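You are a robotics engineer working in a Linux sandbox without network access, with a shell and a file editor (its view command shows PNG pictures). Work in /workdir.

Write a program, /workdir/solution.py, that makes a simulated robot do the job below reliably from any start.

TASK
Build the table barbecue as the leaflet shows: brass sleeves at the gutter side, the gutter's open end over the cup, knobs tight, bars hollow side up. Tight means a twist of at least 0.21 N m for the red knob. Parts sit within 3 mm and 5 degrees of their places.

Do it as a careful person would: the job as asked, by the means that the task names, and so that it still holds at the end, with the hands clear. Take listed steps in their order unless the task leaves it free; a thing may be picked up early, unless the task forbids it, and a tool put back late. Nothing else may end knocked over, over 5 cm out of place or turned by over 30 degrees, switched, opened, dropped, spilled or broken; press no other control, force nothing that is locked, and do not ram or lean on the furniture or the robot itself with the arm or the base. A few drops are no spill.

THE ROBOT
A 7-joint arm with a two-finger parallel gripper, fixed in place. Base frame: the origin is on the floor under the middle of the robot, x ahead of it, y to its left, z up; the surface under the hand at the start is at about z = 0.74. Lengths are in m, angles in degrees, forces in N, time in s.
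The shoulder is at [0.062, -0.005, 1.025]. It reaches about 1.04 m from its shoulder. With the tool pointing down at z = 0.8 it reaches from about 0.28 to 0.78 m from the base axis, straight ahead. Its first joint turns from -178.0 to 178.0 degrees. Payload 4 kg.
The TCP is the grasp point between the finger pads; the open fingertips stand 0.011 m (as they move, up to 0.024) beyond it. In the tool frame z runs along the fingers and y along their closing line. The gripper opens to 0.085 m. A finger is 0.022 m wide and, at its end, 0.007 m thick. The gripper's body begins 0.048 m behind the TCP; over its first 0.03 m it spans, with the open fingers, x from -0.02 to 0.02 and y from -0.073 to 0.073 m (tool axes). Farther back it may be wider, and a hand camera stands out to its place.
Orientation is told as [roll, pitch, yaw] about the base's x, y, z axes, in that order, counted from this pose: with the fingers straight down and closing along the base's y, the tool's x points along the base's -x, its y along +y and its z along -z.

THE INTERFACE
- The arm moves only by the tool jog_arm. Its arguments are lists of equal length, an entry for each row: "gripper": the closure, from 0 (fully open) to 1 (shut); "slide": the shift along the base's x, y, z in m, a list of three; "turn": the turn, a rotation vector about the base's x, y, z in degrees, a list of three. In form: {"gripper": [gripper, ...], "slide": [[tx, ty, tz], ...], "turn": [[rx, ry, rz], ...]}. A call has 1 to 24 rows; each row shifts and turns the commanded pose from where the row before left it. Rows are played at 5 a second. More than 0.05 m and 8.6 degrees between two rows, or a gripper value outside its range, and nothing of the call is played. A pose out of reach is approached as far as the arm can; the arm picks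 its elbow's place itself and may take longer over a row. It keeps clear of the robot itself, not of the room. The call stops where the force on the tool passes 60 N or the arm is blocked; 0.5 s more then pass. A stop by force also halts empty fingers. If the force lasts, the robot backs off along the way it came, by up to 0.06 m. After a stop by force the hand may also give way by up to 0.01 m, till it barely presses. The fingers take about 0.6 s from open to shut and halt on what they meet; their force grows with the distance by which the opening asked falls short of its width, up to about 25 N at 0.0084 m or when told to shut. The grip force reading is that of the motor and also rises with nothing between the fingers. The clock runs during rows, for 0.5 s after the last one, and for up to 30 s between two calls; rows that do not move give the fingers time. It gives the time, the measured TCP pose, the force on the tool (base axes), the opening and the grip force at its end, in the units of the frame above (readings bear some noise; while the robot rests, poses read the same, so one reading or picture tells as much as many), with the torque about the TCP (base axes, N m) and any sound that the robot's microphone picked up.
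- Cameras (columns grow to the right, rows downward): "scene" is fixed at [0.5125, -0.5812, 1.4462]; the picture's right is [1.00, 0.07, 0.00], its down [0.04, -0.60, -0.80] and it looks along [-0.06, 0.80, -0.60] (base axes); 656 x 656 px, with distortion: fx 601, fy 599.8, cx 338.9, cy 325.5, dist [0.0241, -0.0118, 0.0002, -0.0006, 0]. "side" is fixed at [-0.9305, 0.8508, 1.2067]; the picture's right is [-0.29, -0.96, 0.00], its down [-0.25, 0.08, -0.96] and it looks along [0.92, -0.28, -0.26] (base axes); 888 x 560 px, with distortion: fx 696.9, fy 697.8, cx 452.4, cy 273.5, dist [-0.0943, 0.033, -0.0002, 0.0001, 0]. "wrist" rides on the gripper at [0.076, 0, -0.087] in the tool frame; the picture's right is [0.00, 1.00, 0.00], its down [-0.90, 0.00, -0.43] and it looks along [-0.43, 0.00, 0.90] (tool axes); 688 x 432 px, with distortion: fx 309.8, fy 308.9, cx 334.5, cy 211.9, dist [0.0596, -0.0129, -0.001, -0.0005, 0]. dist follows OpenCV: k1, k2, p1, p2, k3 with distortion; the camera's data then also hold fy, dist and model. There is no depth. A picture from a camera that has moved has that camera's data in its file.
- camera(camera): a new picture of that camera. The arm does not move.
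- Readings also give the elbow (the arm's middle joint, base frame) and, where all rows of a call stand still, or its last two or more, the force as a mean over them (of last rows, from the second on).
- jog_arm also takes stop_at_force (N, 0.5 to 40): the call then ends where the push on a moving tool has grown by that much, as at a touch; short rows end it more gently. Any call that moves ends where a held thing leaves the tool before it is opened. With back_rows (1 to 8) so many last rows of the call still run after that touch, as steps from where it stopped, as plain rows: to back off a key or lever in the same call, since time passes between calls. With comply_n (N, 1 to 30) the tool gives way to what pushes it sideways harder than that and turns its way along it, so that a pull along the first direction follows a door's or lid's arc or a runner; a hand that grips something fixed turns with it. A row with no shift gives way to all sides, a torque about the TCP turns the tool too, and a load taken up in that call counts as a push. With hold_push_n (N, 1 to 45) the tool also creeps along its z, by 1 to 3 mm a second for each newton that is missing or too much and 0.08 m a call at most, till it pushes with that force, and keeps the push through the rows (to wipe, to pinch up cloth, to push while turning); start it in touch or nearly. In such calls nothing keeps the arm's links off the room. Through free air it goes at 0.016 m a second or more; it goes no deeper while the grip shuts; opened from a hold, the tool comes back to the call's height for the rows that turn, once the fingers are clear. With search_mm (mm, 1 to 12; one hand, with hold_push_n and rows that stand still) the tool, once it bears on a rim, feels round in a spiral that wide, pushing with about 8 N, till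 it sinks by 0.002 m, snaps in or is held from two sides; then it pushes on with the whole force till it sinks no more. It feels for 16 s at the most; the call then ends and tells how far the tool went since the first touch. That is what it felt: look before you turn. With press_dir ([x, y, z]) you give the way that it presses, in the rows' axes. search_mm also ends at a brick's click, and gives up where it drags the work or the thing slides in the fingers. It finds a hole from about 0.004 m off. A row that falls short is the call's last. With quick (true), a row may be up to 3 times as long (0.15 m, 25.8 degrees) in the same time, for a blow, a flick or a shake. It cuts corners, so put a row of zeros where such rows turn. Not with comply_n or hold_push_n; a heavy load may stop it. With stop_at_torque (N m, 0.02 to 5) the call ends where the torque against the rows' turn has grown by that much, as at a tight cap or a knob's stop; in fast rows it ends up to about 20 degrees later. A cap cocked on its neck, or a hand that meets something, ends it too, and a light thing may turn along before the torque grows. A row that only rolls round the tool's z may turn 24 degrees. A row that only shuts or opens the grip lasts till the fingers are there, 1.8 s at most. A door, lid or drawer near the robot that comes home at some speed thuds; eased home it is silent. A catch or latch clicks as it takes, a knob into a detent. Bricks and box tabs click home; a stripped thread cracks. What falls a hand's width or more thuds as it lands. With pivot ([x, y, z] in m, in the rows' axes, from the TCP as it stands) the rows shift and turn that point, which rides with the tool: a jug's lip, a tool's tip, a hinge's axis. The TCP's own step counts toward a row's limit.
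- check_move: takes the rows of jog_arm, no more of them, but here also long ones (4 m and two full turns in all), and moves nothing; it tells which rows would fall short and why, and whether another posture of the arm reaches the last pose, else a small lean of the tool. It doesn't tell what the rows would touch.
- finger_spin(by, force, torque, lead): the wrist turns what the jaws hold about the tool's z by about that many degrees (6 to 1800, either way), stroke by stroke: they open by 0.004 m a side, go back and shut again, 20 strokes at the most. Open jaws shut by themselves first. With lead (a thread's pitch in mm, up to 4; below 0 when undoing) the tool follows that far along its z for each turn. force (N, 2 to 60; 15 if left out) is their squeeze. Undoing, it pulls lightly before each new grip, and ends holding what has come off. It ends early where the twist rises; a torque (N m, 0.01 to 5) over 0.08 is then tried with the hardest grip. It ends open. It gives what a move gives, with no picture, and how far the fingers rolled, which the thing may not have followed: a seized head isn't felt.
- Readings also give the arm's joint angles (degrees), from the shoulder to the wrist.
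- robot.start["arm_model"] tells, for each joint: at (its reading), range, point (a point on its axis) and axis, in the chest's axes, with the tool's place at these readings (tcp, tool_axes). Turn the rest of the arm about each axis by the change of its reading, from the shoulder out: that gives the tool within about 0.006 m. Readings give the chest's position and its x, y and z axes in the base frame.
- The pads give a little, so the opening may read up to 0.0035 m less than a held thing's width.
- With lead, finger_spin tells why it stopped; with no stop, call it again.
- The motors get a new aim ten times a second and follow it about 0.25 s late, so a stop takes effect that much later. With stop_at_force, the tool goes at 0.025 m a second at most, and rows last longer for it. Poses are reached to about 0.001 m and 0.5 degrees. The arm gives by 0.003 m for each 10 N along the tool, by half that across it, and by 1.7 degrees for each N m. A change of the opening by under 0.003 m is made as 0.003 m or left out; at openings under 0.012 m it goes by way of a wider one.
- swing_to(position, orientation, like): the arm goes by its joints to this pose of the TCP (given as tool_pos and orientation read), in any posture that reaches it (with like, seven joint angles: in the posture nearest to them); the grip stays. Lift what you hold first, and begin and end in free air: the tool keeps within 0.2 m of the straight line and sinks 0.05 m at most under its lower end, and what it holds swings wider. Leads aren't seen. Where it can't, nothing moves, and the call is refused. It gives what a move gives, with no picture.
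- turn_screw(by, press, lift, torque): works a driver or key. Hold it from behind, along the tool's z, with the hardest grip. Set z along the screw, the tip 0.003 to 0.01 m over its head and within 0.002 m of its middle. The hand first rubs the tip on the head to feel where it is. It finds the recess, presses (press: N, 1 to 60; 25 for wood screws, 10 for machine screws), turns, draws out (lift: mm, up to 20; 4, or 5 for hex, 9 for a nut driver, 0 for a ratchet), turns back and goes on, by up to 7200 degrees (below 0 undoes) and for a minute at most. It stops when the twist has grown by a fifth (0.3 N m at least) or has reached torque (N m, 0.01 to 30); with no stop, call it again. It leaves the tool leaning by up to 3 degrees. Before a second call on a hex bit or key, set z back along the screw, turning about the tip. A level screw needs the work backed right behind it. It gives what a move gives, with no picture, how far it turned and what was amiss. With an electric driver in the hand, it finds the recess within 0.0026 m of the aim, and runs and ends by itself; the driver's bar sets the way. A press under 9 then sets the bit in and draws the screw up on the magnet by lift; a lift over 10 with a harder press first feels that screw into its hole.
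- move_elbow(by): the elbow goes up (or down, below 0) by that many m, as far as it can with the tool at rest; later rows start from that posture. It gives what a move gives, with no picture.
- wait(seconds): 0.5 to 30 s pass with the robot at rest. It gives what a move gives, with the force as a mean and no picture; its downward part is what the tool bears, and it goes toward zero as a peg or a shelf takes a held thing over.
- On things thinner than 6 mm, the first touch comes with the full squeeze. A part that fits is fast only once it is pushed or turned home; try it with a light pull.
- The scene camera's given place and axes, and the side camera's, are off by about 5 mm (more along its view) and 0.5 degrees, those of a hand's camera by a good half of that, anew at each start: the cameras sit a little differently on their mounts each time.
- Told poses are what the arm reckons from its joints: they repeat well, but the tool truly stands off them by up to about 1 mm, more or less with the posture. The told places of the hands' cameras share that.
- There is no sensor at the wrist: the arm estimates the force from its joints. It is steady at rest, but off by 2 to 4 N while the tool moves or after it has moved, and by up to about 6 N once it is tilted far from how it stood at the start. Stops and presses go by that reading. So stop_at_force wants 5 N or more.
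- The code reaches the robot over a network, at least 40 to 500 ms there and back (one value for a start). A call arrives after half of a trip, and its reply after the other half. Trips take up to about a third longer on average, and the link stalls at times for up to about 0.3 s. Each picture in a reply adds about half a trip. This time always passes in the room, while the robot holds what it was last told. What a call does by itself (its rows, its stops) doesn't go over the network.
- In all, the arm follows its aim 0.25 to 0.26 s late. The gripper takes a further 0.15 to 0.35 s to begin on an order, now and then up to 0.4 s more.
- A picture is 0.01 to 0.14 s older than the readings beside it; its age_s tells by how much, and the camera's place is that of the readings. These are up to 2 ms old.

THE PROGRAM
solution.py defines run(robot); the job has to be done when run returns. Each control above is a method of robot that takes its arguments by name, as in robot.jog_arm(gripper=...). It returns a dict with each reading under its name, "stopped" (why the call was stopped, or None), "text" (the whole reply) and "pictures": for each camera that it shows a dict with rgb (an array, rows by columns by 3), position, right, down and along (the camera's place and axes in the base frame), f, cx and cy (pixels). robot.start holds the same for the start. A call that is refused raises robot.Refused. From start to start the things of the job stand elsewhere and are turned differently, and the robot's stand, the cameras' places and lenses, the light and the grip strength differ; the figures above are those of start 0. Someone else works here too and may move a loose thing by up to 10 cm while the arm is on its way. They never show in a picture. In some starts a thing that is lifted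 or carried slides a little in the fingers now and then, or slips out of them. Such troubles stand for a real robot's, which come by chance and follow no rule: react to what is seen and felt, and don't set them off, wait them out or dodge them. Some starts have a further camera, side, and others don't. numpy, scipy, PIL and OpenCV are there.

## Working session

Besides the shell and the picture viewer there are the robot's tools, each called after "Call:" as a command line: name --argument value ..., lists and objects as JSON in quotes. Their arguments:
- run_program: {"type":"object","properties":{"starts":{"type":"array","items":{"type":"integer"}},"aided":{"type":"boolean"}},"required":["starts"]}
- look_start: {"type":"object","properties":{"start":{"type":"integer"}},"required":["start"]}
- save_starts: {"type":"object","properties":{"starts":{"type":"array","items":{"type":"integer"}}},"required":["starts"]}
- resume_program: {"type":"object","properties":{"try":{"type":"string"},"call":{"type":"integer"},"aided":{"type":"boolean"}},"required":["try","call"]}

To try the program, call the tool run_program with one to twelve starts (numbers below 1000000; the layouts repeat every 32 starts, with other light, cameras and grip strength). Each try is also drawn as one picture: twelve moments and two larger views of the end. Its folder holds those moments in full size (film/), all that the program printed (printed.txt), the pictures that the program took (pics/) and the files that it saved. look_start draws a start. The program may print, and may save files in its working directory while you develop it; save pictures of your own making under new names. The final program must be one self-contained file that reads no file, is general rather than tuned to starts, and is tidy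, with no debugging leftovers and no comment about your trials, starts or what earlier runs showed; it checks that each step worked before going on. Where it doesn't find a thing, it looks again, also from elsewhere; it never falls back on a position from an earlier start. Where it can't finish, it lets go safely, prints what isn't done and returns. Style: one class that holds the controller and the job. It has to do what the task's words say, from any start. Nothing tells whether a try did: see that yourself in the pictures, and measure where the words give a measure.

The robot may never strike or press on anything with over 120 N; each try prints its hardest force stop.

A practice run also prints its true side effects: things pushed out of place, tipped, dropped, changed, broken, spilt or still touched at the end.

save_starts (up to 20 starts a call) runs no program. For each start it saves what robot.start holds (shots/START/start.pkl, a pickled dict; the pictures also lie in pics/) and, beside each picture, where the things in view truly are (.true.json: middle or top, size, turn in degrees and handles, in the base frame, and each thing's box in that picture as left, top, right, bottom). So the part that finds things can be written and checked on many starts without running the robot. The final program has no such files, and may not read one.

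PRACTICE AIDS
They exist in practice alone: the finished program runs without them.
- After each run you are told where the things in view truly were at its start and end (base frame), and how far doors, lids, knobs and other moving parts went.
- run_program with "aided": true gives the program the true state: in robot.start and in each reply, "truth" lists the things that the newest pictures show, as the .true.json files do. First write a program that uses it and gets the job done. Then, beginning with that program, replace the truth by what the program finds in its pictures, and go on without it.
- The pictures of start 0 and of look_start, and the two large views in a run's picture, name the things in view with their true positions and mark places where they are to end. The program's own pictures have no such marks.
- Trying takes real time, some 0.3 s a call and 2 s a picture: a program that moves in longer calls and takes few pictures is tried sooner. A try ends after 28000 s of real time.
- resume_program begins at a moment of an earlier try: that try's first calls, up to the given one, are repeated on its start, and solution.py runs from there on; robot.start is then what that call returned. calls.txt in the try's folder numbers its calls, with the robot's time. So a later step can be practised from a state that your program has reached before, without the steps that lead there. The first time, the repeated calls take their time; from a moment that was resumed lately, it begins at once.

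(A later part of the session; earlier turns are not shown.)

```bash
cd /workdir && cat src/40_arm.py src/50_survey.py
```

```text
    # ------------------------------------------------------------------ arm

    def hand_pose(self, position, yaw, lean=(0, 0, 0)):
        """The tool pose with the fingers down, turned by yaw and then leant by a rotation vector."""
        turn = Rot.from_rotvec(lean) * Rot.from_euler('z', yaw)
        return self.pose(position, turn=turn.as_matrix() @ FINGERS_DOWN)

    def yaw_and_lean(self, T):
        axis = np.cross(-UP, T[:3, 2])
        size = np.linalg.norm(axis)
        lean = axis * math.atan2(size, -T[2, 2]) / max(size, 1e-9)
        return self.yaw_of(Rot.from_rotvec(-lean).as_matrix() @ T[:3, :3] @ FINGERS_DOWN), lean

    def bearing(self, position):
        return math.atan2(position[1] - self.shoulder[1], position[0] - self.shoulder[0])

    def wrist_turn(self, T):
        """About the last joint's angle (rad) at a tool pose; 0 has the camera away from the robot."""
        return wrap(self.yaw_and_lean(T)[0] - self.bearing(T[:3, 3]) + math.pi)

    def stretch(self, T):
        """The distance from the shoulder to the wrist at a tool pose."""
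        return np.linalg.norm(T[:3, 3] - HAND_LENGTH * T[:3, 2] - self.shoulder)

    def wrist_bend(self, T):
        """How far (about rad) the hand at a tool pose is from lining up with the forearm, where the wrist flips over."""
        wrist, stretch = T[:3, 3] - HAND_LENGTH * T[:3, 2] - self.shoulder, self.stretch(T)
        side = np.cross(UP, wrist) / math.hypot(wrist[0], wrist[1])
        angle = math.acos((FOREARM ** 2 + stretch ** 2 - UPPER_ARM ** 2) / (2 * FOREARM * stretch))
        under = Rot.from_rotvec((angle + math.pi / 2) * side).apply(wrist / stretch)
        return math.hypot(max(T[:3, 2] @ under, 0.0), T[:3, 2] @ side)

    def note(self, reply):
        """Keeps a reply's readings; where the arm stopped or fell short, it is aimed where it is."""
        self.state = reply
        turn = Rot.from_euler('xyz', reply['orientation'], degrees=True).as_matrix() @ FINGERS_DOWN
        self.tool = self.pose(reply['tool_pos'] + self.bias, turn=turn)
        self.width = reply['gripper_width']
        if reply['stopped'] or self.aim is None or not self.near(self.tool, self.aim, 12 * MM, 4):
            self.aim = self.tool.copy()
        return reply

    def near(self, A, B, distance, degrees):
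        return np.linalg.norm(A[:3, 3] - B[:3, 3]) < distance and self.angle_between(A, B) < degrees

    def within_reach(self, T):
        """A tool pose, moved level towards or away from the shoulder as far as it takes to reach it."""
        wrist = T[:3, 3] - HAND_LENGTH * T[:3, 2] - self.shoulder
        out = math.hypot(wrist[0], wrist[1])
        allowed = math.sqrt(max(np.clip(np.linalg.norm(wrist), *STRETCH) ** 2 - wrist[2] ** 2, 0))
        return self.shifted(T, (allowed / out - 1) * wrist * (1, 1, 0))

    def path(self, start, goal, pace):
        """Poses from start to goal, pace (m) apart at most, round the shoulder and clear of the wrist's stop."""
        (yaw0, lean0), (yaw1, lean1) = self.yaw_and_lean(start), self.yaw_and_lean(goal)
        lean0, lean1 = Rot.from_euler('z', -yaw0).apply(lean0), Rot.from_euler('z', -yaw1).apply(lean1)
        p0, p1 = start[:3, 3], goal[:3, 3]
        sweep = wrap(self.bearing(p1) - self.bearing(p0))
        wrist = self.wrist_turn(start)
        if abs(wrist) > 2.4:
            joint = self.state['joint angles'][6] * DEG
            wrist = joint + wrap(wrist - joint) if self.angle_between(start, self.tool) < 10 else wrist
        turn = self.wrist_turn(goal) - wrist + sweep
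        if self.angle_between(start, goal) < 12 and abs(sweep) < 0.2:
            turn = wrap(yaw1 - yaw0)
        r0, r1 = (np.linalg.norm((p - self.shoulder)[:2]) for p in (p0, p1))
        length = math.hypot(np.linalg.norm(p1 - p0), 0.3 * sweep * max(r0, r1) * (abs(sweep) > 0.5))
        n = max(1, math.ceil(length / pace - 1e-6), math.ceil((abs(turn) + np.linalg.norm(lean1 - lean0)) / (8 * DEG)))
        poses = []
        for t in np.arange(1, n + 1) / n:
            p = p0 + t * (p1 - p0)
            if abs(sweep) > 0.5:
                a, r = self.bearing(p0) + t * sweep, r0 + t * (r1 - r0)
                p[:2] = self.shoulder[:2] + r * np.array([math.cos(a), math.sin(a)])
            yaw = yaw0 + t * turn
            poses.append(self.hand_pose(p, yaw, Rot.from_euler('z', yaw).apply(lean0 + t * (lean1 - lean0))))
        return poses

    def room(self, T):
        """The clearance of the hand, and of what it holds, at a tool pose."""
        things = self.things(but=self.held and self.held.part)
        least = self.clearance(self.hand_shape(self.width), T, things)
        if self.held:
            least = min(least, self.clearance(self.shapes[self.held.part.kind], T @ self.held.grip, things))
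        return least

    def travel(self, goal):
        """Goes to a pose through free air. True if it got there, with what it held."""
        pace = 0.03 if self.held else 0.04
        for _ in range(2):
            if not self.near(self.tool, self.aim, 2 * MM, 1):
                self.aim = self.tool.copy()
            stop = self.move(*self.route(goal, 0.6 * pace), pace=pace)
            if stop: self.log('NOTE travel', stop[:60], np.round(self.state['joint angles']))  # dev
            if self.held and not self.holding():
                return False
            if not stop:
                return True
            self.rise(0.03)
            self.straighten()
        return False

    def straighten(self):
        """Brings a twisted arm into its plain posture, with the elbow up; it does so high over the table."""
        joints = self.state['joint angles']
        if joints[1] > 0 and abs(joints[2]) < 50 and abs(joints[4]) < 80 and joints[5] > 0:
            return
        self.rise(max(TABLE + 0.33 - self.tool[2, 3], 0.0))
        bearing, wrist = self.bearing(self.tool[:3, 3]), float(np.clip(joints[6], -120, 120))
        position = [*(self.shoulder[:2] + 0.4 * np.array([math.cos(bearing), math.sin(bearing)])), TABLE + 0.33]
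        yaw = wrap(bearing - math.pi + wrist * DEG) / DEG
        try:
            self.note(self.robot.swing_to(position=position, orientation=[0, 0, yaw],
                                          like=[bearing / DEG, 20, 0, 85, 0, 75, wrist]))
        except self.robot.Refused:
            self.log('NOTE swing refused')  # dev
            return
        self.aim = self.tool.copy()
        self.log('NOTE straightened', np.round(joints), np.round(self.state['joint angles']), self.state['stopped'])  # dev

    def detour(self, goal, pace):
        """Poses round the base to a goal over it, since a small part is lost if it falls into the tray; or None."""
        (x0, y0, _), (x1, y1, _) = self.apply(np.linalg.inv(self.base.pose), [self.aim[:3, 3], goal[:3, 3]])
        if abs(x1) > 0.17 or abs(y1) > 0.1 or (abs(x0) < 0.17 and abs(y0) < 0.13):
            return None
        side, front = math.copysign(0.21, x1), -0.18
        corners = [(-side, front)] * bool(x0 / side < 0 and y0 > -0.13) + [(side, front)] * bool(x0 / side < 0.85)
        line = self.apply(self.base.pose, [(x, y, 0) for x, y in [(x0, y0), *corners, (side, y1), (x1, y1)]])[:, :2]
        marks = np.r_[0, np.cumsum(np.linalg.norm(np.diff(line, axis=0), axis=1))]
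        way = [self.aim.copy()] + self.path(self.aim, goal, pace * np.linalg.norm((goal - self.aim)[:3, 3]) / marks[-1])
        for T, mark in zip(way, np.linspace(0, marks[-1], len(way))):
            T[:2, 3] = [np.interp(mark, marks, values) for values in line.T]
        return way

    def route(self, goal, pace):
        """Poses that lead up as far as it takes, low over all that stands in the way, and straight down to a goal.

        A held part stays as low as it can, so that a fall would do little harm.
        """
        small = self.held and KINDS[self.held.part.kind].round
        way = small and self.detour(goal, pace) or [self.aim] + self.path(self.aim, goal, pace)
        if self.held:
            way[:-1] = [self.shifted(T, min(self.aim[2, 3] - T[2, 3], 0.0) * UP) for T in way[:-1]]
        rises = []
        for T in way:
            rise = 0.0
            while rise < 0.2 and self.room(self.within_reach(self.shifted(T, rise * UP))) < 0.016:
                rise += 0.008
            rises.append(T[2, 3] + rise)
        steps = np.arange(len(way))
        heights = [np.max(rises - (0.025 if self.held else 0.012) * np.maximum(np.abs(steps - k) - 2, 0)) for k in steps]
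        heights = np.maximum([T[2, 3] for T in way], np.minimum(heights, max(rises)))
        way = [self.within_reach(self.shifted(T, (z - T[2, 3]) * UP)) for T, z in zip(way, heights)]
        return [way[0], *way, way[-1], goal]

    def rise(self, height, **options):
        return self.move(self.within_reach(self.shifted(self.aim, height * UP)), **options)

    def play(self, poses, **options):
        """Sends poses as rows; returns why the arm stopped, or None."""
        for k in range(0, len(poses), 24):
            chain = [self.aim] + poses[k:k + 24]
            steps = list(zip(chain, chain[1:]))
            self.aim = chain[-1]
            self.note(self.robot.jog_arm(
                gripper=[self.closure] * len(steps),
                slide=[(b[:3, 3] - a[:3, 3]).tolist() for a, b in steps],
                turn=[Rot.from_matrix(b[:3, :3] @ a[:3, :3].T).as_rotvec(degrees=True).tolist() for a, b in steps],
                **options))
            if self.trace: self.log('      jog', len(steps), ((self.tool - chain[-1])[:3, 3] / MM).round(1), 'moved', ((chain[-1] - chain[0])[:3, 3] / MM).round(1), '%.2f' % self.angle_between(self.tool, chain[-1]), self.state['stopped'])  # dev
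            if self.state['stopped'] or self.aim is not chain[-1]:
                return self.state['stopped'] or 'fell short'
        return None

    def move(self, *goals, pace=0.04, **options):
        poses = []
        for goal in goals:
            poses += self.path(poses[-1] if poses else self.aim, goal, pace)
        return self.play(poses, **options)

    @staticmethod
    def shifted(T, shift):
        T = T.copy()
        T[:3, 3] += shift
        return T

    def set_opening(self, width):
        self.closure = float(np.clip(1 - width / FULL_OPENING, 0, 1))
        self.play([self.aim])

    def settle(self, goal, tolerance, **options):
        """Brings the measured pose onto a goal nearby. False if something stopped it."""
        if self.move(self.shifted(goal, (self.aim - self.tool)[:3, 3]), pace=0.01, **options):
            return False
        for _ in range(3):
            if self.near(self.tool, goal, tolerance, 0.2):
                break
            error = Rot.from_matrix(goal[:3, :3] @ self.tool[:3, :3].T).as_rotvec()
            turn = Rot.from_rotvec(0.7 * error).as_matrix() @ self.aim[:3, :3]
            self.move(self.pose(self.aim[:3, 3] + 0.7 * (goal - self.tool)[:3, 3], turn=turn))
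        return True

    def look(self, camera='wrist'):
        picture = self.robot.camera(camera=camera)['pictures'][camera]
        if camera != 'wrist':
            return self.view_of(picture)
        self.match_readings(picture['position'])
        return self.view_of(picture, self.width)

    def match_readings(self, camera):
        """Splits the way from the tool's reading to the camera's told place into the mount and a fixed bias."""
        self.sightings.append(np.c_[self.tool[:3, :3], np.eye(3), np.array(camera) - self.state['tool_pos']])
        rows = np.vstack(self.sightings + [0.3 * np.eye(3, 7, 3)])
        self.mount[:3, 3], self.bias = np.linalg.lstsq(rows[:, :6], rows[:, 6], rcond=None)[0].reshape(2, 3)
        self.tool[:3, 3] = self.state['tool_pos'] + self.bias

    def viewpoint(self, target, height, turn=0.0):
        """A tool pose, height (m) over the table, that has a point in the clear middle of the wrist picture."""
        bearing, out = self.bearing(target), np.linalg.norm((target - self.shoulder)[:2])
        away = np.array([math.cos(bearing), math.sin(bearing), 0])
        lean = np.clip((out - 0.38) / 0.3, 0, 1.3) * 25 * DEG * (1 if abs(turn) < 1 else 0.4)
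        T = self.hand_pose([0, 0, TABLE + height], bearing - math.pi + turn, lean * np.cross(away, UP))
        eye = T @ self.mount
        ray = eye[:3, :3] @ [0, -0.12, 1]
        seen = eye[:3, 3] + ray * (target[2] - eye[2, 3]) / ray[2]
        return self.within_reach(self.shifted(T, (target - seen) * (1, 1, 0)))

    def look_at(self, target, height, turn=0.0):
        goal = self.viewpoint(np.asarray(target), height, turn)
        self.travel(goal) if self.leaflet else self.move(goal)
        return self.look()

    def views_of(self, target):
        """Wrist pictures of a point from three sides."""
        self.closure = 0.0
        turns = [60, 0, -60][::1 if self.wrist_turn(self.aim) > 0 else -1]
        return [self.look_at(target, 0.22, turn * DEG) for turn in turns]

    # ------------------------------------------------------------------ survey

    def guess_base(self, views, xs, ys):
        """The best fit of the base within xs and ys (m, robot's frame), or None."""
        fits = [self.fit(self.shapes['base'], guess.pose @ self.pose(yaw=flip), views,
                         [0.02, 0.02, 0.003, 0.004, 0.004, 0.05], reaches=(10, 7, 5, 4, 3, 2))
                for guess in self.candidates('base', views, self.pose(TABLE * UP), xs, ys, 3) for flip in (0, math.pi)]
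        best = max(fits, key=lambda fit: fit.share * min(fit.seen, 400), default=None)
        self.log('guess', [round(f.share, 2) for f in fits])  # dev
        return self.grounded(best.pose) if best and best.share > 0.26 else None

    def measure_base(self, rough):
        """Looks at the base from five sides, which also tells how the wrist camera sits. True if it was there."""
        turns = [130, 60, 0, -60, -130][::1 if self.wrist_turn(self.aim) > 0 else -1]
        views = [self.look_at(rough[:3, 3] + 0.03 * UP, 0.2, turn * DEG) for turn in turns]
        x, y = rough[:2, 3]
        guesses = self.candidates('base', views, self.pose(TABLE * UP), (x - 0.12, x + 0.12), (y - 0.12, y + 0.12), 1)
        results, known = [], self.mount_error
        for T in [guess.pose @ self.pose(yaw=flip) for guess in guesses for flip in (0, math.pi)]:
            self.mount_error = np.eye(4)
            fit = self.fit(self.shapes['base'], T, views, [0.01, 0.01, 0, 0, 0, 0.03],
                           [Obj(kind=part.kind, pose=T @ part.place.local) for part in self.parts if part.place],
                           (10, 8, 6, 5, 4, 3, 2, 2, 1.5), mount=True)
            front = fit.hits[fit.local[:, 1] < -0.1]
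            results.append((front.mean(), fit, self.mount_error))
            self.log('base', fit.share, front.mean(), self.show(fit.pose, np.eye(4)), self.show(self.mount_error, np.eye(4)))  # dev
        _, fit, self.mount_error = max(results, key=lambda result: result[0], default=(0, None, known))
        if fit is None or fit.share < 0.5:
            self.mount_error = known
            return None
        self.note_base(fit.pose)
        return views

    def note_base(self, T):
        """Takes a new pose of the base; the parts in place go along."""
        self.base = Obj(kind='base', pose=self.grounded(T))
        for part in self.parts:
            if part.place:
                part.pose = self.base.pose @ part.place.local

    def follow_base(self, views):
        """Checks in pictures of it that the base has not shifted, and follows it if it has."""
        fit = self.fit(self.shapes['base'], self.base.pose, views, [0.004, 0.004, 0, 0, 0, 0.01], self.parts,
                       (10, 8, 6, 4, 3, 2))
        self.log('NOTE follow', fit.share, self.show(fit.pose))  # dev
        if fit.share < 0.35:
            self.find_base(self.look('scene'))
        elif not self.near(fit.pose, self.base.pose, 1.5 * MM, 0.3):
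            self.note_base(fit.pose)

    def find_base(self, scene):
        """Finds the base, by the scene camera or else by a sweep of the wrist camera. Returns the views of it."""
        area = (-0.2, 1.0), (-0.9, 0.9)
        rough = self.guess_base([scene], *area)
        views = rough is not None and self.measure_base(rough)
        if not views:
            sweep = [self.look_at([*(self.shoulder[:2] + 0.55 * np.array([math.cos(a), math.sin(a)])), TABLE], 0.3)
                     for a in np.arange(-60, 91, 30) * DEG]
            rough = self.guess_base(sweep, *area)
            views = rough is not None and self.measure_base(rough)
        return views

    def table_views(self, turn=0.0):
        """Wrist pictures that cover the table."""
        spots = [(-0.46, -0.08), (-0.28, -0.15), (0, -0.22), (0.28, -0.15), (0.47, -0.08), (0.32, 0.08)]
        spots = self.apply((self.table or self.base).pose, np.c_[spots, np.zeros(len(spots))])
        if np.linalg.norm(spots[0] - self.aim[:3, 3]) > np.linalg.norm(spots[-1] - self.aim[:3, 3]):
            spots = spots[::-1]
        return [self.look_at(spot, 0.26, turn) for spot in spots]

    def survey(self):
        """Finds the base, the leaflet, the table and the parts. False without the base."""
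        self.set_opening(FULL_OPENING)
        self.straighten()
        views = self.find_base(self.view_of(self.robot.start['pictures']['scene']))
        if not views:
            return False
        views += self.table_views()
        self.measure_table(views)
        self.find_leaflet(self.look('scene'), views)
        if not self.rescan(views, self.table.bounds):
            self.look_again(turns=(-70, 0))
        for part in self.parts:  # dev
            self.log(part.kind, self.show(part.pose))  # dev
        return True

    def rests_on_table(self, part):
        rest = self.resting(part.kind, self.tilt_of(part.kind, part.pose))
        return abs(part.pose[2, 3] - TABLE - rest[2, 3]) < 0.002 and part.pose[2, :3] @ rest[2, :3] > math.cos(3 * DEG)

    def rescan(self, views, bounds):
        """Checks the parts on the table within bounds (table's frame), and looks for lost ones. True if none is missing."""
        def stays(part):
            at = self.apply(np.linalg.inv(self.table.pose), part.pose[:3, 3])[:2]
            if not self.rests_on_table(part) or (at < bounds[0]).any() or (at > bounds[1]).any():
                return True
            fit = self.fit_resting(part.kind, part.pose, self.steepest(views, part.pose, 3), self.things(but=part))
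            part.pose = fit.pose
            return fit.share > CLEAR_FIT and fit.seen > 40

        self.parts = [part for part in self.parts if stays(part)]
        self.find_parts(views, *(bounds + [[-0.01], [0.01]]).T)
        self.log('rescan', {kind: self.missing(kind) for kind in list(KINDS)[1:] if self.missing(kind)})  # dev
        return not any(self.missing(kind) for kind in list(KINDS)[1:])

    def look_again(self, turns=(0, -70)):
        """Goes over the whole table, from one side after another while a part is missing."""
        self.closure = 0.0
        views = []
        for turn in turns:
            views += self.table_views(turn * DEG)
            if self.rescan(views, self.table.bounds):
                return

    def heights(self, points, things):
        """The height of what lies under points, leaving the posts out."""
        heights = np.full(len(points), TABLE)
        for thing in things:
            for solid in self.shapes[thing.kind].solids:
                if thing is not self.base or solid.rod is None:
                    planes = solid.planes @ np.linalg.inv(thing.pose)
                    slopes = np.where(np.abs(planes[:, 2]) < 1e-6, 1e-6, planes[:, 2])
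                    z = -(points[:, :2] @ planes[:, :2].T + planes[:, 3]) / slopes
                    top, bottom = z[:, slopes > 0].min(1), z[:, slopes < 0].max(1)
                    heights = np.where(top > bottom, np.maximum(heights, top), heights)
        return heights

    def dropped(self, kind, T, things):
        """The pose in which a part would come to rest if let down from T."""
        T = self.pose(T[:3, 3], self.yaw_of(T))
        length, width = np.array(KINDS[kind].size) * MM * (0.3 if KINDS[kind].round else 0.49)
        x, y = (grid.ravel() for grid in np.meshgrid(np.linspace(-length, length, 41), (-width, 0, width)))
        heights = self.heights(self.apply(T, np.c_[x, y, 0 * x]), things)
        slopes = np.zeros(1) if KINDS[kind].round else np.linspace(-0.5, 0.5, 101)
        middles = (heights - slopes[:, None] * x).max(1)
        best = np.argmin(middles + 1e-4 * np.abs(slopes))
        T[2, 3] = middles[best]
        return T @ self.nudge([0, 0, 0, 0, -math.atan(slopes[best]), 0])

    def find_askew(self, kind, last, place, views):
        """The pose of a part that has come to rest near where it last was, or at its place; else None."""
        things, steps = self.things(), np.arange(-3, 4) * 0.01
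        if KINDS[kind].round:
            starts = [self.pose([x, y, 0]) for x in steps for y in steps]
        else:
            starts = [self.pose([x, y, 0], yaw * DEG) for x in steps[1::2] for y in steps for yaw in (-5, 0, 5)]
        starts = [self.dropped(kind, last @ T, things) for T in starts]
        starts += [self.shifted(place, z * UP) for z in (0, 0.005, 0.01) if self.near(last, place, 0.08, 180)]
        shape, free = self.shapes[kind], [0.006, 0.006, 0.004, 0.1, 0.05, 0.05 * (not KINDS[kind].round)]
        rough = sorted((self.fit(shape, T, views, free, things, (9, 5)) for T in starts), key=lambda fit: -fit.hits.sum())
        fits = [self.fit_part(kind, fit.pose, views, free, things, (5, 3, 2, 1.5), 0.02) for fit in rough[:6]]
        self.log('NOTE askew', ['%.2f/%d' % (fit.share, fit.seen) for fit in fits[:3]])  # dev
        fits = [fit for fit in fits if fit.share > 0.5 and fit.seen > 80
                and not any(self.overlap(kind, fit.pose, part) for part in self.parts if part.kind == kind)]
        return max(fits, key=lambda fit: fit.hits.sum()).pose if fits else None

    def search(self, part, last, step):
        """Finds a part again that was last known at a pose. Returns it if it lies askew or on the base."""
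        self.parts = [other for other in self.parts if other is not part]
        spot = np.array([*last[:2, 3], self.heights(last[None, :3, 3], self.things())[0]])
        views = self.views_of(spot)
        if np.linalg.norm(spot - self.base.pose[:3, 3]) < 0.2:
            self.follow_base(views)
        pose = self.find_askew(part.kind, last, self.base.pose @ step.local, views)
        askew = pose is not None and pose[2, 3] > TABLE + 0.003
        if pose is not None:
            if askew: self.log('NOTE found askew', self.show(pose))  # dev
            pose = pose if askew else self.grounded(pose)
            part.pose = self.gutter_way(pose, views, self.things()) if part.kind == 'gutter' else pose
            self.parts.append(part)
        middle = self.apply(np.linalg.inv(self.table.pose), spot)[:2]
        if not self.rescan(views, np.clip([middle - 0.13, middle + 0.13], *self.table.bounds)):
            self.look_again()
        return part if askew else None
```

```bash
cd /workdir && cat src/60_plan.py
```

```text
    # ------------------------------------------------------------------ planning

    @staticmethod
    def grip_width(kind):
        return KINDS[kind].size[1] * MM

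    def grip_pose(self, kind, pitch, cant=0.0):
        """The tool in a part's frame: the camera towards +x, the fingers pitched that way and canted about x."""
        width = self.grip_width(kind)
        height = max(KINDS[kind].tips * MM, (width / 2 + 0.0115) * abs(math.sin(cant)) + 1.5 * MM) + 0.011 * math.sin(pitch)
        tips = self.pose([(self.shapes[kind].high[2] - height) / 2 * math.tan(pitch), 0, height],
                         turn=Rot.from_euler('x', cant).as_matrix())
        return tips @ self.hand_pose([0, 0, 0], math.pi, (0, -pitch, 0)) @ self.pose([0, 0, -self.tip_length(width)])

    def turnings(self, kind, T):
        """The poses at which a part looks as it does at T."""
        yaws = np.arange(0, 360, 15) if KINDS[kind].round else (0,) if kind == 'gutter' else (0, 180)
        return [T @ self.pose(yaw=yaw * DEG) for yaw in yaws]

    def strain(self, T, rise):
        """How awkward a tool pose, and the one that lies rise (m) over it, are for the arm; inf out of reach."""
        stretches = [self.stretch(T), self.stretch(self.shifted(T, rise * UP))]
        turn = abs(self.wrist_turn(T))
        if min(stretches) < STRETCH[0] or max(stretches) > STRETCH[1] or turn > WRIST_TURN:
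            return math.inf
        inward = -T[:2, 2] @ (T[:2, 3] - self.shoulder[:2]) / np.linalg.norm(T[:2, 3] - self.shoulder[:2])
        if inward > 0.12 + max(0, 0.55 - max(stretches)) * 2.5:
            return math.inf
        return (max(0, max(stretches) - 0.69) / 0.03 + max(0, 0.32 - min(stretches)) / 0.06
                + 0.2 * (turn / WRIST_TURN) ** 2 + max(0, turn - 120 * DEG) + 0.6 * max(0, 1 - self.wrist_bend(T) / 0.35))

    def crowding(self, hand, T, things):
        """A cost for how near the hand at T comes to things; inf where it touches one, or the table."""
        if self.clearance(hand, T, []) < MM or self.clearance(hand, T, [self.leaflet], table=False) < 0.015:
            return math.inf
        room = self.clearance(hand, T, things, table=False)
        return max(0, 1 - room / 0.008) ** 2 if room > 0 else math.inf

    def best_hold(self, poses, grip, rise, things, opening):
        """Of poses of a part, the one that the hand can best hold with a grip: (cost, pose)."""
        hand, best = self.hand_shape(opening), (math.inf, None)
        for cost, T in sorted(((self.strain(T @ grip, rise), T) for T in poses), key=lambda entry: entry[0]):
            if cost >= best[0]:
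                break
            best = min(best, (cost + self.crowding(hand, T @ grip, things), T), key=lambda entry: entry[0])
        return best

    def stroke(self, foot, grip, things):
        """The best clockwise stroke of the hand about an upright knob: its cost, first yaw and length (rad)."""
        hand, step = self.hand_shape(KNOB_ROOM), 10 * DEG
        yaws = self.bearing(foot) + np.arange(13, -14, -1) * step
        tools = [self.pose(foot, yaw) @ grip for yaw in yaws]
        free = [self.strain(T, 0.015) < 1.0 and self.crowding(hand, T, things) < math.inf for T in tools]
        options = [((18 - n) / 9 + abs(k + n / 2 - 13) / 50, yaws[k], n * step)
                   for n in range(5, 19) for k in range(len(yaws) - n) if all(free[k:k + n + 1])]
        return min(options, default=(math.inf, 0.0, 0.0))

    def place_pose(self, kind, place):
        """A place of the leaflet, in the base's frame."""
        turn = Rot.from_euler('yz', [-BAR_SLOPE, math.pi / 2]) if kind == 'bar' else Rot.identity()
        return self.pose(np.array(place) * MM, turn=turn.as_matrix())

    def rolled(self, kind, T, roll):
        """A pose, tipped about its front lower edge by roll (rad) so that its top comes towards the gutter's side."""
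        turn = Rot.from_rotvec(roll * self.base.pose[:3, 0]).as_matrix() @ T[:3, :3]
        return self.pose(T[:3, 3] + self.grip_width(kind) / 2 * math.sin(roll) * UP, turn=turn)

    def best_release(self, step, grip, things):
        """The best pose in which to bring a part to a step's place with a grip: (cost, pose, roll)."""
        place = self.base.pose @ step.local
        if step.kind == 'knob' and step.listed:
            cost, yaw, _ = self.stroke(place[:3, 3] + THREAD_LENGTH * UP, grip, things)
            return cost, self.pose(place[:3, 3], yaw), 0.0
        best = (math.inf, None, 0.0)
        for roll in np.arange(MOST_ROLL.get(step.kind, 0) * step.listed + 1) * DEG:
            if roll / (3 * DEG) < best[0]:
                poses = [self.rolled(step.kind, T, roll) for T in self.turnings(step.kind, place)]
                cost, goal = self.best_hold(poses, grip, step.entry + 0.008, things, self.grip_width(step.kind) + 0.006)
                best = min(best, (cost + roll / (3 * DEG), goal, roll), key=lambda entry: entry[0])
        return best

    def plan(self, part, step):
        """The best way to take a part and to bring it to a step's place with one grip, or None.

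        Only a part that is merely put down elsewhere may be gripped at a cant.
        """
        kind, things, width = part.kind, self.things(but=part), self.grip_width(part.kind)
        cants = (0,) if step.listed or KINDS[kind].round else (0, 8, -8, 15, -15, 22, -22, 28, -28)
        grips = [(abs(pitch - KINDS[kind].pitch) / 40 + abs(cant) / 8, pitch, cant, way)
                 for pitch in range(0, 46, 5) for cant in cants for way in ((0, 180) if kind == 'gutter' else (0,))]
        best = Obj(cost=math.inf)
        for cost, pitch, cant, way in sorted(grips):
            grip = self.pose(yaw=way * DEG) @ self.grip_pose(kind, pitch * DEG, cant * DEG)
            taking, source = self.best_hold(self.turnings(kind, part.pose), grip, 0.03, things, width + 0.008)
            if cost + taking < best.cost:
                placing, goal, roll = self.best_release(step, grip, things)
                if cost + taking + placing < best.cost:
                    best = Obj(cost=cost + taking + placing, part=part, step=step, grip=grip, width=width, cant=cant, roll=roll,
                               pitch=pitch,  # dev
                               way_round=np.linalg.inv(part.pose) @ source, goal=np.linalg.inv(self.base.pose) @ goal)
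        return best if best.cost < math.inf else None

    def free_spots(self, part):
        """Steps that would put a part on a free piece of the table within easy reach, the nearest first."""
        kind, things = part.kind, self.things(but=part)
        frame = np.linalg.inv(self.base.pose) @ self.table.pose
        spots = [frame @ self.pose([x, y, 0], yaw * DEG)
                 for x in np.arange(-0.5, 0.51, 0.025) for y in np.arange(-0.3, 0.11, 0.025)
                 for yaw in ((0,) if KINDS[kind].round else range(0, 360 if kind == 'gutter' else 180, 30))]

        def effort(local):
            at = (self.base.pose @ local)[:3, 3]
            return 3 * abs(np.linalg.norm((at - self.shoulder)[:2]) - 0.52) + np.linalg.norm(at - part.pose[:3, 3])

        for local in sorted(spots, key=effort):
            T = self.base.pose @ local
            if (self.on_table(self.apply(T, self.shapes[kind].skin), 0.025).all()
                    and self.clearance(self.shapes[kind], T, things, table=False) > 0.019):
                yield Obj(kind=kind, local=local, entry=0.002, listed=False)

    @staticmethod
    def ready(part, T, planner):
        """Whether a planner would find a plan if a part lay at pose T."""
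        lying, part.pose = part.pose, T
        plan = planner()
        part.pose = lying
        return plan is not None

    def plan_halfway(self, part, step):
        """A plan that puts a part down where it can be gripped better for a step, or None."""
        for _, spot in zip(range(30), self.free_spots(part)):
            plan = self.plan(part, spot)
            if plan and self.ready(part, self.base.pose @ spot.local, lambda: self.plan(part, step)):
                return plan
        return None

    def righting_grip(self, kind, tilts, side, lean, endwise):
        """The tool in a round part's frame, with the fingertips just clear of the table at two tilts, and its width.

        At the last tilt the hand is pitched by lean (degrees); side (1 or -1) tells which way round it is.
        A part on its side can also be taken endwise.
        """
        shape, rests = self.shapes[kind], [self.resting(kind, tilt) for tilt in tilts]
        if endwise:
            width, middle = (shape.high - shape.low)[2], self.apply(rests[0], (shape.high + shape.low) / 2)
            tips = np.linalg.inv(rests[0]) @ self.hand_pose(middle, -side * math.pi / 2, (side * lean * DEG, 0, 0))
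        else:
            width, pitch = self.grip_width(kind), (tilts[-1] + side * lean) * DEG
            tips = self.hand_pose(WAISTS[kind] * MM * UP, math.pi * (side > 0), (0, -pitch, 0))
        for rest in rests * 4:
            corner = rest @ tips
            tips = self.shifted(tips, (0.003 + 0.011 * abs(corner[2, 0]) - corner[2, 3]) * rest[2, :3])
        return tips @ self.pose([0, 0, -self.tip_length(width)]), width

    def plan_righting(self, part, relay=True):
        """A plan that turns a toppled round part towards upright by up to 90 degrees, or lays it ready for that; or None."""
        kind, things, lying = part.kind, self.things(but=part), part.pose
        tilt = self.tilt_of(kind, lying)
        turn = min(tilt, 90)
        sources = self.turnings(kind, lying) if tilt == 180 else [lying] + [self.end_for_end(kind, lying)] * ('sleeve' in kind)
        ways = [(tilt - turn, side, lean, False) for side in (1, -1) for lean in range(-35, 56, 10)
                if -35 <= lean - side * turn <= 55]
        ways += [(tilt, side, lean, endwise) for side in (1, -1) for lean in (0, 20, 40, 55)
                 for endwise in {False, tilt == 90} if relay]
        plans = []
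        for new, side, lean, endwise in ways:
            grip, width = self.righting_grip(kind, (tilt, new), side, lean, endwise)
            cost, source = self.best_hold(sources, grip, 0.03, things, width + 0.008)
            cost += max(abs(lean), abs(lean - side * (tilt - new))) / 200 + 0.2 * endwise
            if cost < (math.inf if relay else 0.75):
                plans.append(Obj(cost=cost + 0.9 * (new == tilt), part=part, grip=grip, width=width, cant=0, roll=0.0, tilt=new,
                                 pitch=lean,  # dev
                                 way_round=np.linalg.inv(lying) @ source))
        for plan in sorted(plans, key=lambda plan: plan.cost):
            for _, plan.step in zip(range(25), self.free_spots(part)):
                at = (self.base.pose @ plan.step.local)[:3, 3]
                yaws = self.bearing(at) + np.array([-105, -90, 90, 105] if plan.tilt % 180 else range(0, 360, 15)) * DEG
                goals = [self.pose(at, yaw) @ self.resting(kind, plan.tilt) for yaw in yaws]
                cost, goal = self.best_hold(goals, plan.grip, 0.03, things, plan.width + 0.006)
                if cost < 0.8 and (plan.tilt != tilt or self.ready(part, goal, lambda: self.plan_righting(part, False))):
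                    plan.goal = plan.step.local = np.linalg.inv(self.base.pose) @ goal
                    return plan
        return None

    def plan_push(self, part, frame, line, end):
        """A plan that leads one pad of the open hand along a line (m, in a level frame), pushing towards y; or None.

        The hand is canted, so that the other finger stays high. The part is to come to rest at the pose end.
        """
        hand, things, plans = self.hand_shape(FULL_OPENING), self.things(but=part), []
        for cant, side, pitch in itertools.product((25, 40), (1, -1), (0, 20, -20, 40, -40)):
            tip = (self.pose(turn=Rot.from_euler('x', cant * DEG).as_matrix())
                   @ self.hand_pose([0, 0, 0], math.pi * (side < 0), (0, pitch * DEG, 0))
                   @ self.pose([0, side * FULL_OPENING / 2, -self.tip_length(FULL_OPENING)]))
            lowest = 0.002 - self.apply(tip, hand.skin)[:, 2].min()
            tools = [frame @ self.pose([x, y, max(z, lowest)]) @ tip for x, y, z in line]
            cost = max(self.strain(T, 0.03) for T in tools) + (cant + abs(pitch)) / 50 + 200 * max(lowest - line[0][2], 0)
            if cost < math.inf and self.clearance(hand, tools[0], [part], table=False) > MM:
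                cost += max(self.crowding(hand, T, things) for T in tools)
                plans.append(Obj(cost=cost, part=part, grip=None, tools=np.linalg.inv(part.pose) @ tools, end=end))
        return min((plan for plan in plans if plan.cost < 4), key=lambda plan: plan.cost, default=None)

    def plan_tipping(self, part):
        """A plan that rolls a toppled long part over its lower edge, a quarter turn towards upright; or None."""
        kind, shape, tilt = part.kind, self.shapes[part.kind], self.tilt_of(part.kind, part.pose)
        points = self.apply(self.resting(kind, tilt), shape.skin)
        edge = self.pose([0, points[points[:, 2] < 0.0025, 1].max(), 0])
        rolls = [edge @ self.nudge([0, 0, 0, -angle * DEG, 0, 0]) @ np.linalg.inv(edge) for angle in (*range(0, 67, 11), 90)]
        plans = []
        for yaw in (0, math.pi) if tilt == 180 else (0,):
            frame = self.footing(kind, part.pose) @ self.pose(yaw=yaw)
            end = frame @ rolls[-1] @ self.resting(kind, tilt)
            for x in (BAR_FEET, -BAR_FEET) if kind == 'bar' and tilt == 180 else (0,):
                flank = points[(abs(points[:, 0] - x) < 0.01) & (points[:, 1] < points[:, 1].min() + MM)]
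                touch = np.array([x, flank[:, 1].min(), flank[:, 2].max() - 0.005])
                line = [touch - [0, 0.006, 0], touch] + [self.apply(roll, touch) + MM * UP for roll in rolls[1:-1]]
                if self.clearance(shape, end, self.things(but=part), table=False) > 0.003:
                    plans.append(self.plan_push(part, frame, line, end))
        return min(filter(None, plans), key=lambda plan: plan.cost, default=None)

    def plan_shove(self, part, step):
        """A plan that shoves a hemmed-in part along the table to where the hand can deal with it, or None."""
        kind, shape, things = part.kind, self.shapes[part.kind], self.things(but=part)
        any_way = KINDS[kind].round and self.tilt_of(kind, part.pose) % 180 == 0
        room, plans = min(self.clearance(shape, part.pose, things, table=False), 0.002) - 0.002, []
        for yaw in range(90, 450, 30 if any_way else 180):
            frame = self.footing(kind, part.pose) @ self.pose(yaw=yaw * DEG)
            back = self.apply(np.linalg.inv(frame) @ part.pose, shape.skin)[:, 1].min()
            for way in np.arange(1, 18) * 0.01:
                end = self.shifted(part.pose, way * frame[:3, 1])
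                if (self.clearance(shape, end, things, table=False) < room
                        or not self.on_table(self.apply(end, shape.skin)).all() or not self.on_table(end[:3, 3], 0.04)):
                    break
                if round(way / 0.01) % 4 == 1 and way > 0.02:
                    height = 0.006 if KINDS[kind].round else 0.009
                    line = [(0, back + y, height) for y in np.linspace(-0.006, way, 2 + round(way / 0.02))]
                    plans.append(self.plan_push(part, frame, line, end))
        plans = sorted(filter(None, plans), key=lambda plan: plan.cost + 5 * np.linalg.norm((plan.end - part.pose)[:3, 3]))
        return next((plan for plan in plans[:12] if self.ready(part, plan.end, lambda: self.plan_for([part], step))), None)

    def plan_for(self, parts, step):
        """The plan that brings one of some parts nearer to a step. Fallen parts come first; one grip is better than two."""
        def cost(plan):
            return plan.cost + 3 * np.linalg.norm((self.base.pose @ step.local - plan.part.pose)[:3, 3])

        righting = self.plan_righting if KINDS[step.kind].round else self.plan_tipping
        plan = next(filter(None, (righting(part) for part in parts if self.tilt_of(part.kind, part.pose))), None)
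        upright = [part for part in parts if not self.tilt_of(part.kind, part.pose)]
        for group in ([part for part in upright if not self.rests_on_table(part)], upright):
            plan = plan or min(filter(None, (self.plan(part, step) for part in group)), key=cost, default=None)
            plan = plan or next(filter(None, (self.plan_halfway(part, step) for part in group)), None)
        return plan

    def choose(self, step):
        """The next plan for a step, or None."""
        loose = [part for part in self.parts if part.kind == step.kind and part.place is None]
        return (self.plan_for(loose, step)
                or next(filter(None, (self.plan_shove(part, step) for part in loose if self.rests_on_table(part))), None))
```

```bash
cd /workdir && cat src/70_handle.py src/80_knobs.py
```

```text
    # ------------------------------------------------------------------ taking and placing

    def recheck(self, part, view, slack, slide=0.0):
        """Fits a part anew where it was last seen. True if it is still there."""
        others = self.things(but=part)
        standing = KINDS[part.kind].round and not self.tilt_of(part.kind, part.pose) and not self.held
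        fit = self.fit_lying(part.kind, part.pose, [view], others, slack, (8, 5, 3, 2, 1.5), slide)
        ends = self.ends_match(part.kind, fit.pose, [view], others) if slide and not KINDS[part.kind].round else 0.0
        self.log('  recheck', fit.share, fit.seen, self.show(fit.pose, part.pose), ends)  # dev
        if fit.share < (0.48 if standing else 0.36) or fit.seen < 40 or ends < -4:
            return False
        part.pose = fit.pose
        return True

    def holding(self):
        return self.held is not None and abs(self.width - self.held.width) < 0.005

    def take(self, plan):
        """Grips a part as planned and lifts it. True if it is in the hand."""
        part, width = plan.part, plan.width

        def tool_for(rise):
            return self.shifted(part.pose @ plan.way_round @ plan.grip, rise * UP)

        self.closure = 0.0
        if not (self.travel(self.within_reach(tool_for(0.11))) and self.recheck(part, self.look(), 0.004, 0.012)):
            return False
        self.closure = 1 - (width + 0.008) / FULL_OPENING
        rise = (self.apply(part.pose, self.shapes[part.kind].skin)[:, 2].max() + 0.007
                - self.apply(tool_for(0), self.hand_shape(width).skin)[:, 2].min())
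        if self.move(tool_for(rise), pace=0.025) or not self.recheck(part, self.look(), 0.002):
            return False
        self.settle(tool_for(rise), 0.6 * MM)
        gap = self.lower(tool_for(0), 0.003 if plan.cant else 0.0)
        self.log('  down', gap / MM, self.show(self.tool, tool_for(0)), self.state['force'])  # dev
        if gap > 0.003:
            return False
        self.set_opening(width - 0.012)
        self.log('  shut', self.width / MM, self.state['gripper_force'], self.state['force'])  # dev
        part.pose = part.pose @ plan.way_round
        grip = np.linalg.inv(plan.grip)
        self.held = Obj(part=part, grip=grip, width=width, pushed=False)
        if not self.holding():
            return False
        if KINDS[part.kind].round:
            self.recheck(part, self.look(), 0.002)
        grip[::2, 3] = (np.linalg.inv(self.tool) @ part.pose)[::2, 3]
        stop = self.rise(0.02, pace=0.01) if self.rests_on_table(part) else self.rise(0.04, pace=0.012, stop_at_force=14)
        self.log('  lifted', stop, self.width / MM, self.state['force'], self.state['ft_torque'])  # dev
        return not stop and self.holding()

    def push(self, plan):
        """Pushes a part as planned. Returns the pose at which it should now be."""
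        part, self.closure = plan.part, 0.0
        over = self.within_reach(self.shifted(part.pose @ plan.tools[0], 0.09 * UP))
        if not (self.travel(over) and self.recheck(part, self.look(), 0.004)):
            return part.pose
        tools = part.pose @ plan.tools
        near = self.shifted(tools[0], 0.03 * UP)
        pushed = not self.move(near, pace=0.025) and self.settle(near, 0.6 * MM) and self.lower(tools[0], 0.0) < 0.003
        if pushed:
            offset = (self.aim - self.tool)[:3, 3] * (1, 1, 0) + (self.aim - tools[0])[2, 3] * UP
            stop = self.move(*[self.shifted(T, offset) for T in tools[1:]], pace=0.004, stop_at_force=12)  # dev
            self.log('NOTE pushed', stop, self.show(self.tool, tools[-1]), self.state['force'])  # dev
            self.move(self.shifted(self.aim, 0.004 * (tools[0] - tools[1])[:3, 3] / np.linalg.norm((tools[0] - tools[1])[:3, 3])))
        self.rise(0.06, pace=0.015)
        return plan.end if pushed else part.pose

    def lower(self, goal, past):
        """Goes straight down till the tool is past (m) under a goal's height, or bears. Returns how far over it it is."""
        for _ in range(4):
            height = self.tool[2, 3]
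            if height - goal[2, 3] < 0.5 * MM - past:
                break
            stop = self.move(self.shifted(self.aim, (goal[2, 3] - past - height) * UP), pace=0.003, stop_at_force=8)
            if not stop or self.tool[2, 3] > height - 0.7 * MM or self.tool[2, 3] < goal[2, 3] + MM:
                break
        return self.tool[2, 3] - goal[2, 3]

    def see_held(self, view):
        """Checks how the part sits in the hand, and follows a slide. False if it is gone."""
        if not self.holding():
            return False
        kind, T = self.held.part.kind, view.tool @ self.held.grip
        sunk = [0.0001, 0.0005, 0.004, 0.005, 0.005, 0] if KINDS[kind].round else [0.002, 0.0004, 0.002, 0.005, 0.04, 0.004]
        reaches = (10, 6, 4, 3, 2)
        fit = max((self.fit_part(kind, self.shifted(T, -drop * UP), [view], sunk, (), reaches, 0.008)
                   for drop in (0, 0.004, 0.008)), key=lambda fit: fit.share)
        if KINDS[kind].round and self.held.pushed:
            pushed = self.fit_part(kind, fit.pose, [view], [0.002, 0.001, 0.002, 0.05, 0.1, 0], (), reaches)
            fit = pushed if pushed.share > fit.share + 0.12 else fit
        before, after = (self.project(view, self.apply(P, fit.local)) for P in (T, fit.pose))
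        moved = np.linalg.norm(after - before, axis=1).mean() if fit.seen else 0.0
        self.log('  held', fit.share, fit.seen, self.show(fit.pose, T), 'px', moved, '' if KINDS[kind].round else self.ends_match(kind, fit.pose, [view]))  # dev
        if fit.share > 0.35 and (self.held.pushed or (fit.pose - T)[2, 3] < 0.0025):
            seen = fit.pose if moved > 2.5 else self.shifted(T, min((fit.pose - T)[2, 3], 0.0) * UP)
            self.held.grip = np.linalg.inv(view.tool) @ seen
        return True

    def see_base(self, views, known):
        """The base's pose as it shows from here; None if it is not near its known one."""
        others = [part for part in self.parts if not (self.held and part is self.held.part)]
        if self.held:
            others.append(Obj(kind=self.held.part.kind, pose=views[-1].tool @ self.held.grip))
        fit = self.fit(self.shapes['base'], known, views, [0.001, 0.001, 0.0005, 0.0005, 0.0005, 0.001], others, (6, 4, 3, 2))
        self.log('  base', fit.share, fit.seen, self.show(fit.pose))  # dev
        return fit.pose if fit.share > 0.28 or fit.seen < 100 else None

    def tool_at(self, plan, base, rise):
        """The tool pose that has the held part rise (m) over its planned goal."""
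        return self.shifted(base @ plan.goal, rise * UP) @ np.linalg.inv(self.held.grip)

    def bring(self, plan):
        """Carries the held part to just over its place. Returns the base's pose as seen there, or None."""
        step, base = plan.step, self.base.pose
        over = self.within_reach(self.tool_at(plan, base, step.entry + 0.02))
        arrived = self.travel(over)
        if arrived and step.kind == 'knob' and step.listed and self.state['joint angles'][5] < 0:
            self.straighten()
            arrived = self.travel(over)
        if not arrived:
            return None
        for rise, tolerance in ((0.008, 1.0), (0.004, 0.3 * MM)):
            view = self.look()
            if not self.see_held(view):
                return None
            base = self.see_base([view], self.grounded(base)) if step.listed else base
            if base is None or not self.settle(self.tool_at(plan, base, step.entry + rise), tolerance, stop_at_force=15):
                self.log('NOTE bring', self.state['stopped'])  # dev
                return None
        self.log('  over', self.show(self.tool @ self.held.grip, base @ plan.goal), self.state['force'])  # dev
        return self.grounded(base)

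    def bear(self, **options):
        """Lets the held part sink till it bears; with search_mm it feels round for its post."""
        self.play([self.aim] * 3, hold_push_n=8, press_dir=[0, 0, -1], **options)
        self.log('  felt' if options else '  borne', self.state['force'], self.state['stopped'], [t for t in self.state['text'].split('\n') if 'went' in t])  # dev
        self.aim = self.tool.copy()

    def set_in(self, plan, base):
        """Sets the held part down from over its place. True if it went in."""
        step, rest, past = plan.step, 0.0, 0.0025
        if step.kind == 'knob' and step.listed:
            rest, past = THREAD_LENGTH - 0.0008, 0.0017
        elif step.kind == 'rail' and plan.roll > 5 * DEG:
            # A tipped rail would bind farther down the posts; let go here, it rights itself and slides down.
            tip = plan.roll
            rest, past = step.entry - ((9.3 * math.cos(tip) - 7.6) / math.sin(tip) + 9 * math.sin(tip)) * MM, 0.0

        def gap():
            self.log('  set', (self.tool - self.tool_at(plan, base, rest))[2, 3] / MM, self.show(self.tool @ self.held.grip, base @ plan.goal), self.state['force'], self.state['stopped'])  # dev
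            return (self.tool - self.tool_at(plan, base, rest))[2, 3]

        self.lower(self.tool_at(plan, base, rest), past)
        self.held.pushed = gap() > 0.0018 and step.listed
        if not (self.held.pushed and self.see_held(self.look())):
            return self.holding()
        self.bear()
        if step.kind in ON_POSTS and gap() > max(0.0018, step.entry - rest - 0.006):
            self.bear(search_mm=3.5)
        if gap() > 0.006:
            self.lower(self.tool_at(plan, base, rest), past)
            if gap() > 0.0028:
                self.bear()
        return self.holding() and gap() < 0.0028

    def put(self, plan):
        """Brings the held part to its place and sets it in. True if it went in."""
        for _ in range(3):
            base = self.bring(plan)
            if base is None:
                return False
            if self.set_in(plan, base):
                return True
            if not self.holding():
                return False
            self.move(self.tool_at(plan, base, plan.step.entry + 0.012), pace=0.01)
        return False

    def put_aside(self):
        """Puts the held part down on a free piece of the table. True if it stands there."""
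        part, grip = self.held.part, np.linalg.inv(self.held.grip)
        for _, spot in zip(range(60), self.free_spots(part)):
            cost, goal, _ = self.best_release(spot, grip, self.things(but=part))
            if cost < math.inf:
                part.pose = goal
                return self.put(Obj(step=spot, roll=0.0, goal=np.linalg.inv(self.base.pose) @ goal))
        return False

    def let_go(self, spare=0.006):
        """Opens a little, and draws the hand up and away."""
        if self.held:
            self.set_opening(min(max(self.width, self.held.width) + spare, FULL_OPENING))
        self.held = None
        self.rise(0.035, pace=0.015)
        self.closure = 0.0
        self.rise(0.065)

    def misfit(self, part, local, views):
        """How far a part is from a pose of the base's frame, as a share of what is allowed; inf if it does not show."""
        base, others = self.see_base(views, self.base.pose), self.things(but=part)
        if base is None:
            return math.inf
        want = base @ local
        fit = self.fit_part(part.kind, want, views, [0.002, 0.002, 0.001, 0.02, 0.01, 0.01], others, slide=0.01)
        self.log('  placed', fit.share, fit.seen, self.show(fit.pose, want), '' if KINDS[part.kind].round else self.ends_match(part.kind, fit.pose, views, others))  # dev
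        if fit.share < 0.42 or fit.seen < 30:
            return math.inf
        part.pose = fit.pose
        if part.kind == 'gutter' and self.angle_between(self.gutter_way(fit.pose, views, others), fit.pose) > 90:
            part.pose = fit.pose @ self.pose(yaw=math.pi)
        return max(np.linalg.norm((part.pose - want)[:3, 3]) / (3 * MM), self.angle_between(part.pose, want) / 5)

    def inspect(self, part, local):
        """Like misfit; where one picture leaves doubt, it looks from three sides."""
        part.pose = self.base.pose @ local
        misfit = self.misfit(part, local, [self.look()])
        if misfit > 0.6:
            part.pose = self.base.pose @ local
            views = self.views_of(part.pose[:3, 3])
            self.follow_base(views)
            misfit = self.misfit(part, local, views)
        return misfit

    # ------------------------------------------------------------------ knobs

    def turn_about(self, foot, angle, sink=0.0):
        """Turns the hand clockwise about the upright through a point, sinking by sink (m); the grip moves first.

        Returns how far (rad) it came.
        """
        n, start = max(1, math.ceil(abs(angle) / (8.4 * DEG))), self.tool
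        about = self.pose(foot + (self.aim - self.tool)[:3, 3])
        local = np.linalg.inv(about) @ self.aim
        stop = self.play([about @ self.pose(-t * sink * UP, -t * angle) @ local for t in np.arange(n + 1) / n])
        return angle + wrap(self.yaw_of(start @ np.linalg.inv(self.tool)) - angle) if stop else angle

    def start_thread(self, plan):
        """Gives the held knob its first stroke. Returns how far (rad) it has yet to go."""
        seat = (self.base.pose @ plan.goal)[:3, 3]
        _, _, length = self.stroke(seat + THREAD_LENGTH * UP, plan.grip, self.things(but=plan.part))
        length = self.turn_about((self.tool @ self.held.grip)[:3, 3], length, THREAD_LEAD * length + 0.5 * MM)
        self.log('  first stroke', length / DEG, self.show(self.tool @ self.held.grip, self.base.pose @ plan.step.local), self.state['force'], self.state['stopped'])  # dev
        return THREAD_LENGTH / THREAD_LEAD - length

    def see_knob(self, part, seat):
        """Fits a knob on its post, with its height over the seat; None if it does not show."""
        view, free, others = self.look(), [0.001, 0.001, 0.002, 0.005, 0.005], self.things(but=part)
        fit = max((self.fit_part('knob', self.pose(seat + z * UP), [view], free, others) for z in (0, 0.004, 0.008)),
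                  key=lambda fit: fit.share)
        fit.height = fit.pose[2, 3] - seat[2]
        self.log('  knob', fit.share, self.show(fit.pose, self.pose(seat)), 'ridge %.1f' % (fit.ridge % RIDGE / DEG))  # dev
        return fit if fit.share > 0.33 else None

    def try_knob(self, seat, squeeze, ridges):
        """Turns the fingers over some of a knob's ridges, then over one in steps. Returns the twist and the grip force."""
        self.closure = 1 - squeeze / FULL_OPENING
        self.turn_about(seat, ridges * RIDGE)
        twists, forces = [], []
        for _ in range(7):
            self.turn_about(seat, RIDGE / 5)
            twists.append(self.state['ft_torque'][2])
            forces.append(self.state['gripper_force'])
        self.set_opening(KNOB_ROOM)
        self.log('    twist', '%.2f' % (max(twists) - self.state['ft_torque'][2]), self.state['ft_torque'][2], np.round(twists, 2), squeeze / MM, np.round(forces), np.round(self.state['joint angles']))  # dev
        return max(twists) - self.state['ft_torque'][2], np.mean(forces)

    def tighten(self, part, step, left):
        """Screws a started knob home by about left (rad). True if it stays still under a twist over the one asked.

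        The squeeze is kept moderate, so that the fingers ride over the ridges before the thread takes harm.
        """
        things, seat = self.things(but=part), (self.base.pose @ step.local)[:3, 3]
        seat[:2] = (seat[:2] + part.pose[:2, 3]) / 2
        grips = [self.grip_pose('knob', pitch * DEG) for pitch in range(0, 46, 5)]
        (cost, first, room), grip = min(((self.stroke(seat, grip, things), grip) for grip in grips),
                                        key=lambda entry: entry[0][0])

        def foot():
            return seat + max(left, 0) * THREAD_LEAD * UP

        self.straighten()
        self.closure = 1 - KNOB_ROOM / FULL_OPENING
        if cost == math.inf or not self.travel(self.within_reach(self.pose(foot() + 0.025 * UP, first) @ grip)):
            return False
        squeeze, force, ridge, twists = 0.0215, KNOB_GRIP, None, []
        for _ in range(2 * int(left / room) + 24):
            self.settle(self.pose(foot(), first) @ grip, 0.8 * MM)
            if left > 0:
                angle = min(room, left + RIDGE)
                self.closure = 1 - squeeze / FULL_OPENING
                left -= self.turn_about(foot(), angle, THREAD_LEAD * min(angle, left))
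                self.log('    stroke %.0f w %.1f' % (angle / DEG, self.width / MM), self.show(self.tool @ np.linalg.inv(grip), self.pose(foot())), self.state['force'], self.state['ft_torque'], '%.0f' % (left / DEG), self.state['stopped'])  # dev
                force += 0.3 * (self.state['gripper_force'] - force)
            else:
                seen = self.see_knob(part, seat)
                if seen is None or seen.height > 0.007:
                    return False
                if seen.height > 0.003:
                    left, ridge = (seen.height - MM) / THREAD_LEAD, None
                    continue
                if ridge is None or abs(wrap((seen.ridge - ridge) * 12)) > 12 * 4 * DEG:
                    twists = []
                elif len(twists) > 1 and np.mean(twists) > 1.25 * TIGHT or len(twists) > 4:
                    return np.mean(twists) > TIGHT
                ridge, lost = seen.ridge, (first - seen.ridge) % RIDGE
                self.turn_about(seat, lost)
                wanted = KNOB_GRIP + 2.5 * max(len(twists) - 1, 0)
                squeeze = max(squeeze + 0.18 * MM * (force - wanted), 0.016)
                twist, force = self.try_knob(seat, squeeze, 2 if room - lost > 3.4 * RIDGE else 1)
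                twists.append(twist)
            self.closure = 1 - KNOB_ROOM / FULL_OPENING
            self.turn_about(foot(), wrap(self.yaw_of(self.tool @ np.linalg.inv(grip)) - first + room / 2) - room / 2)
        return False
```

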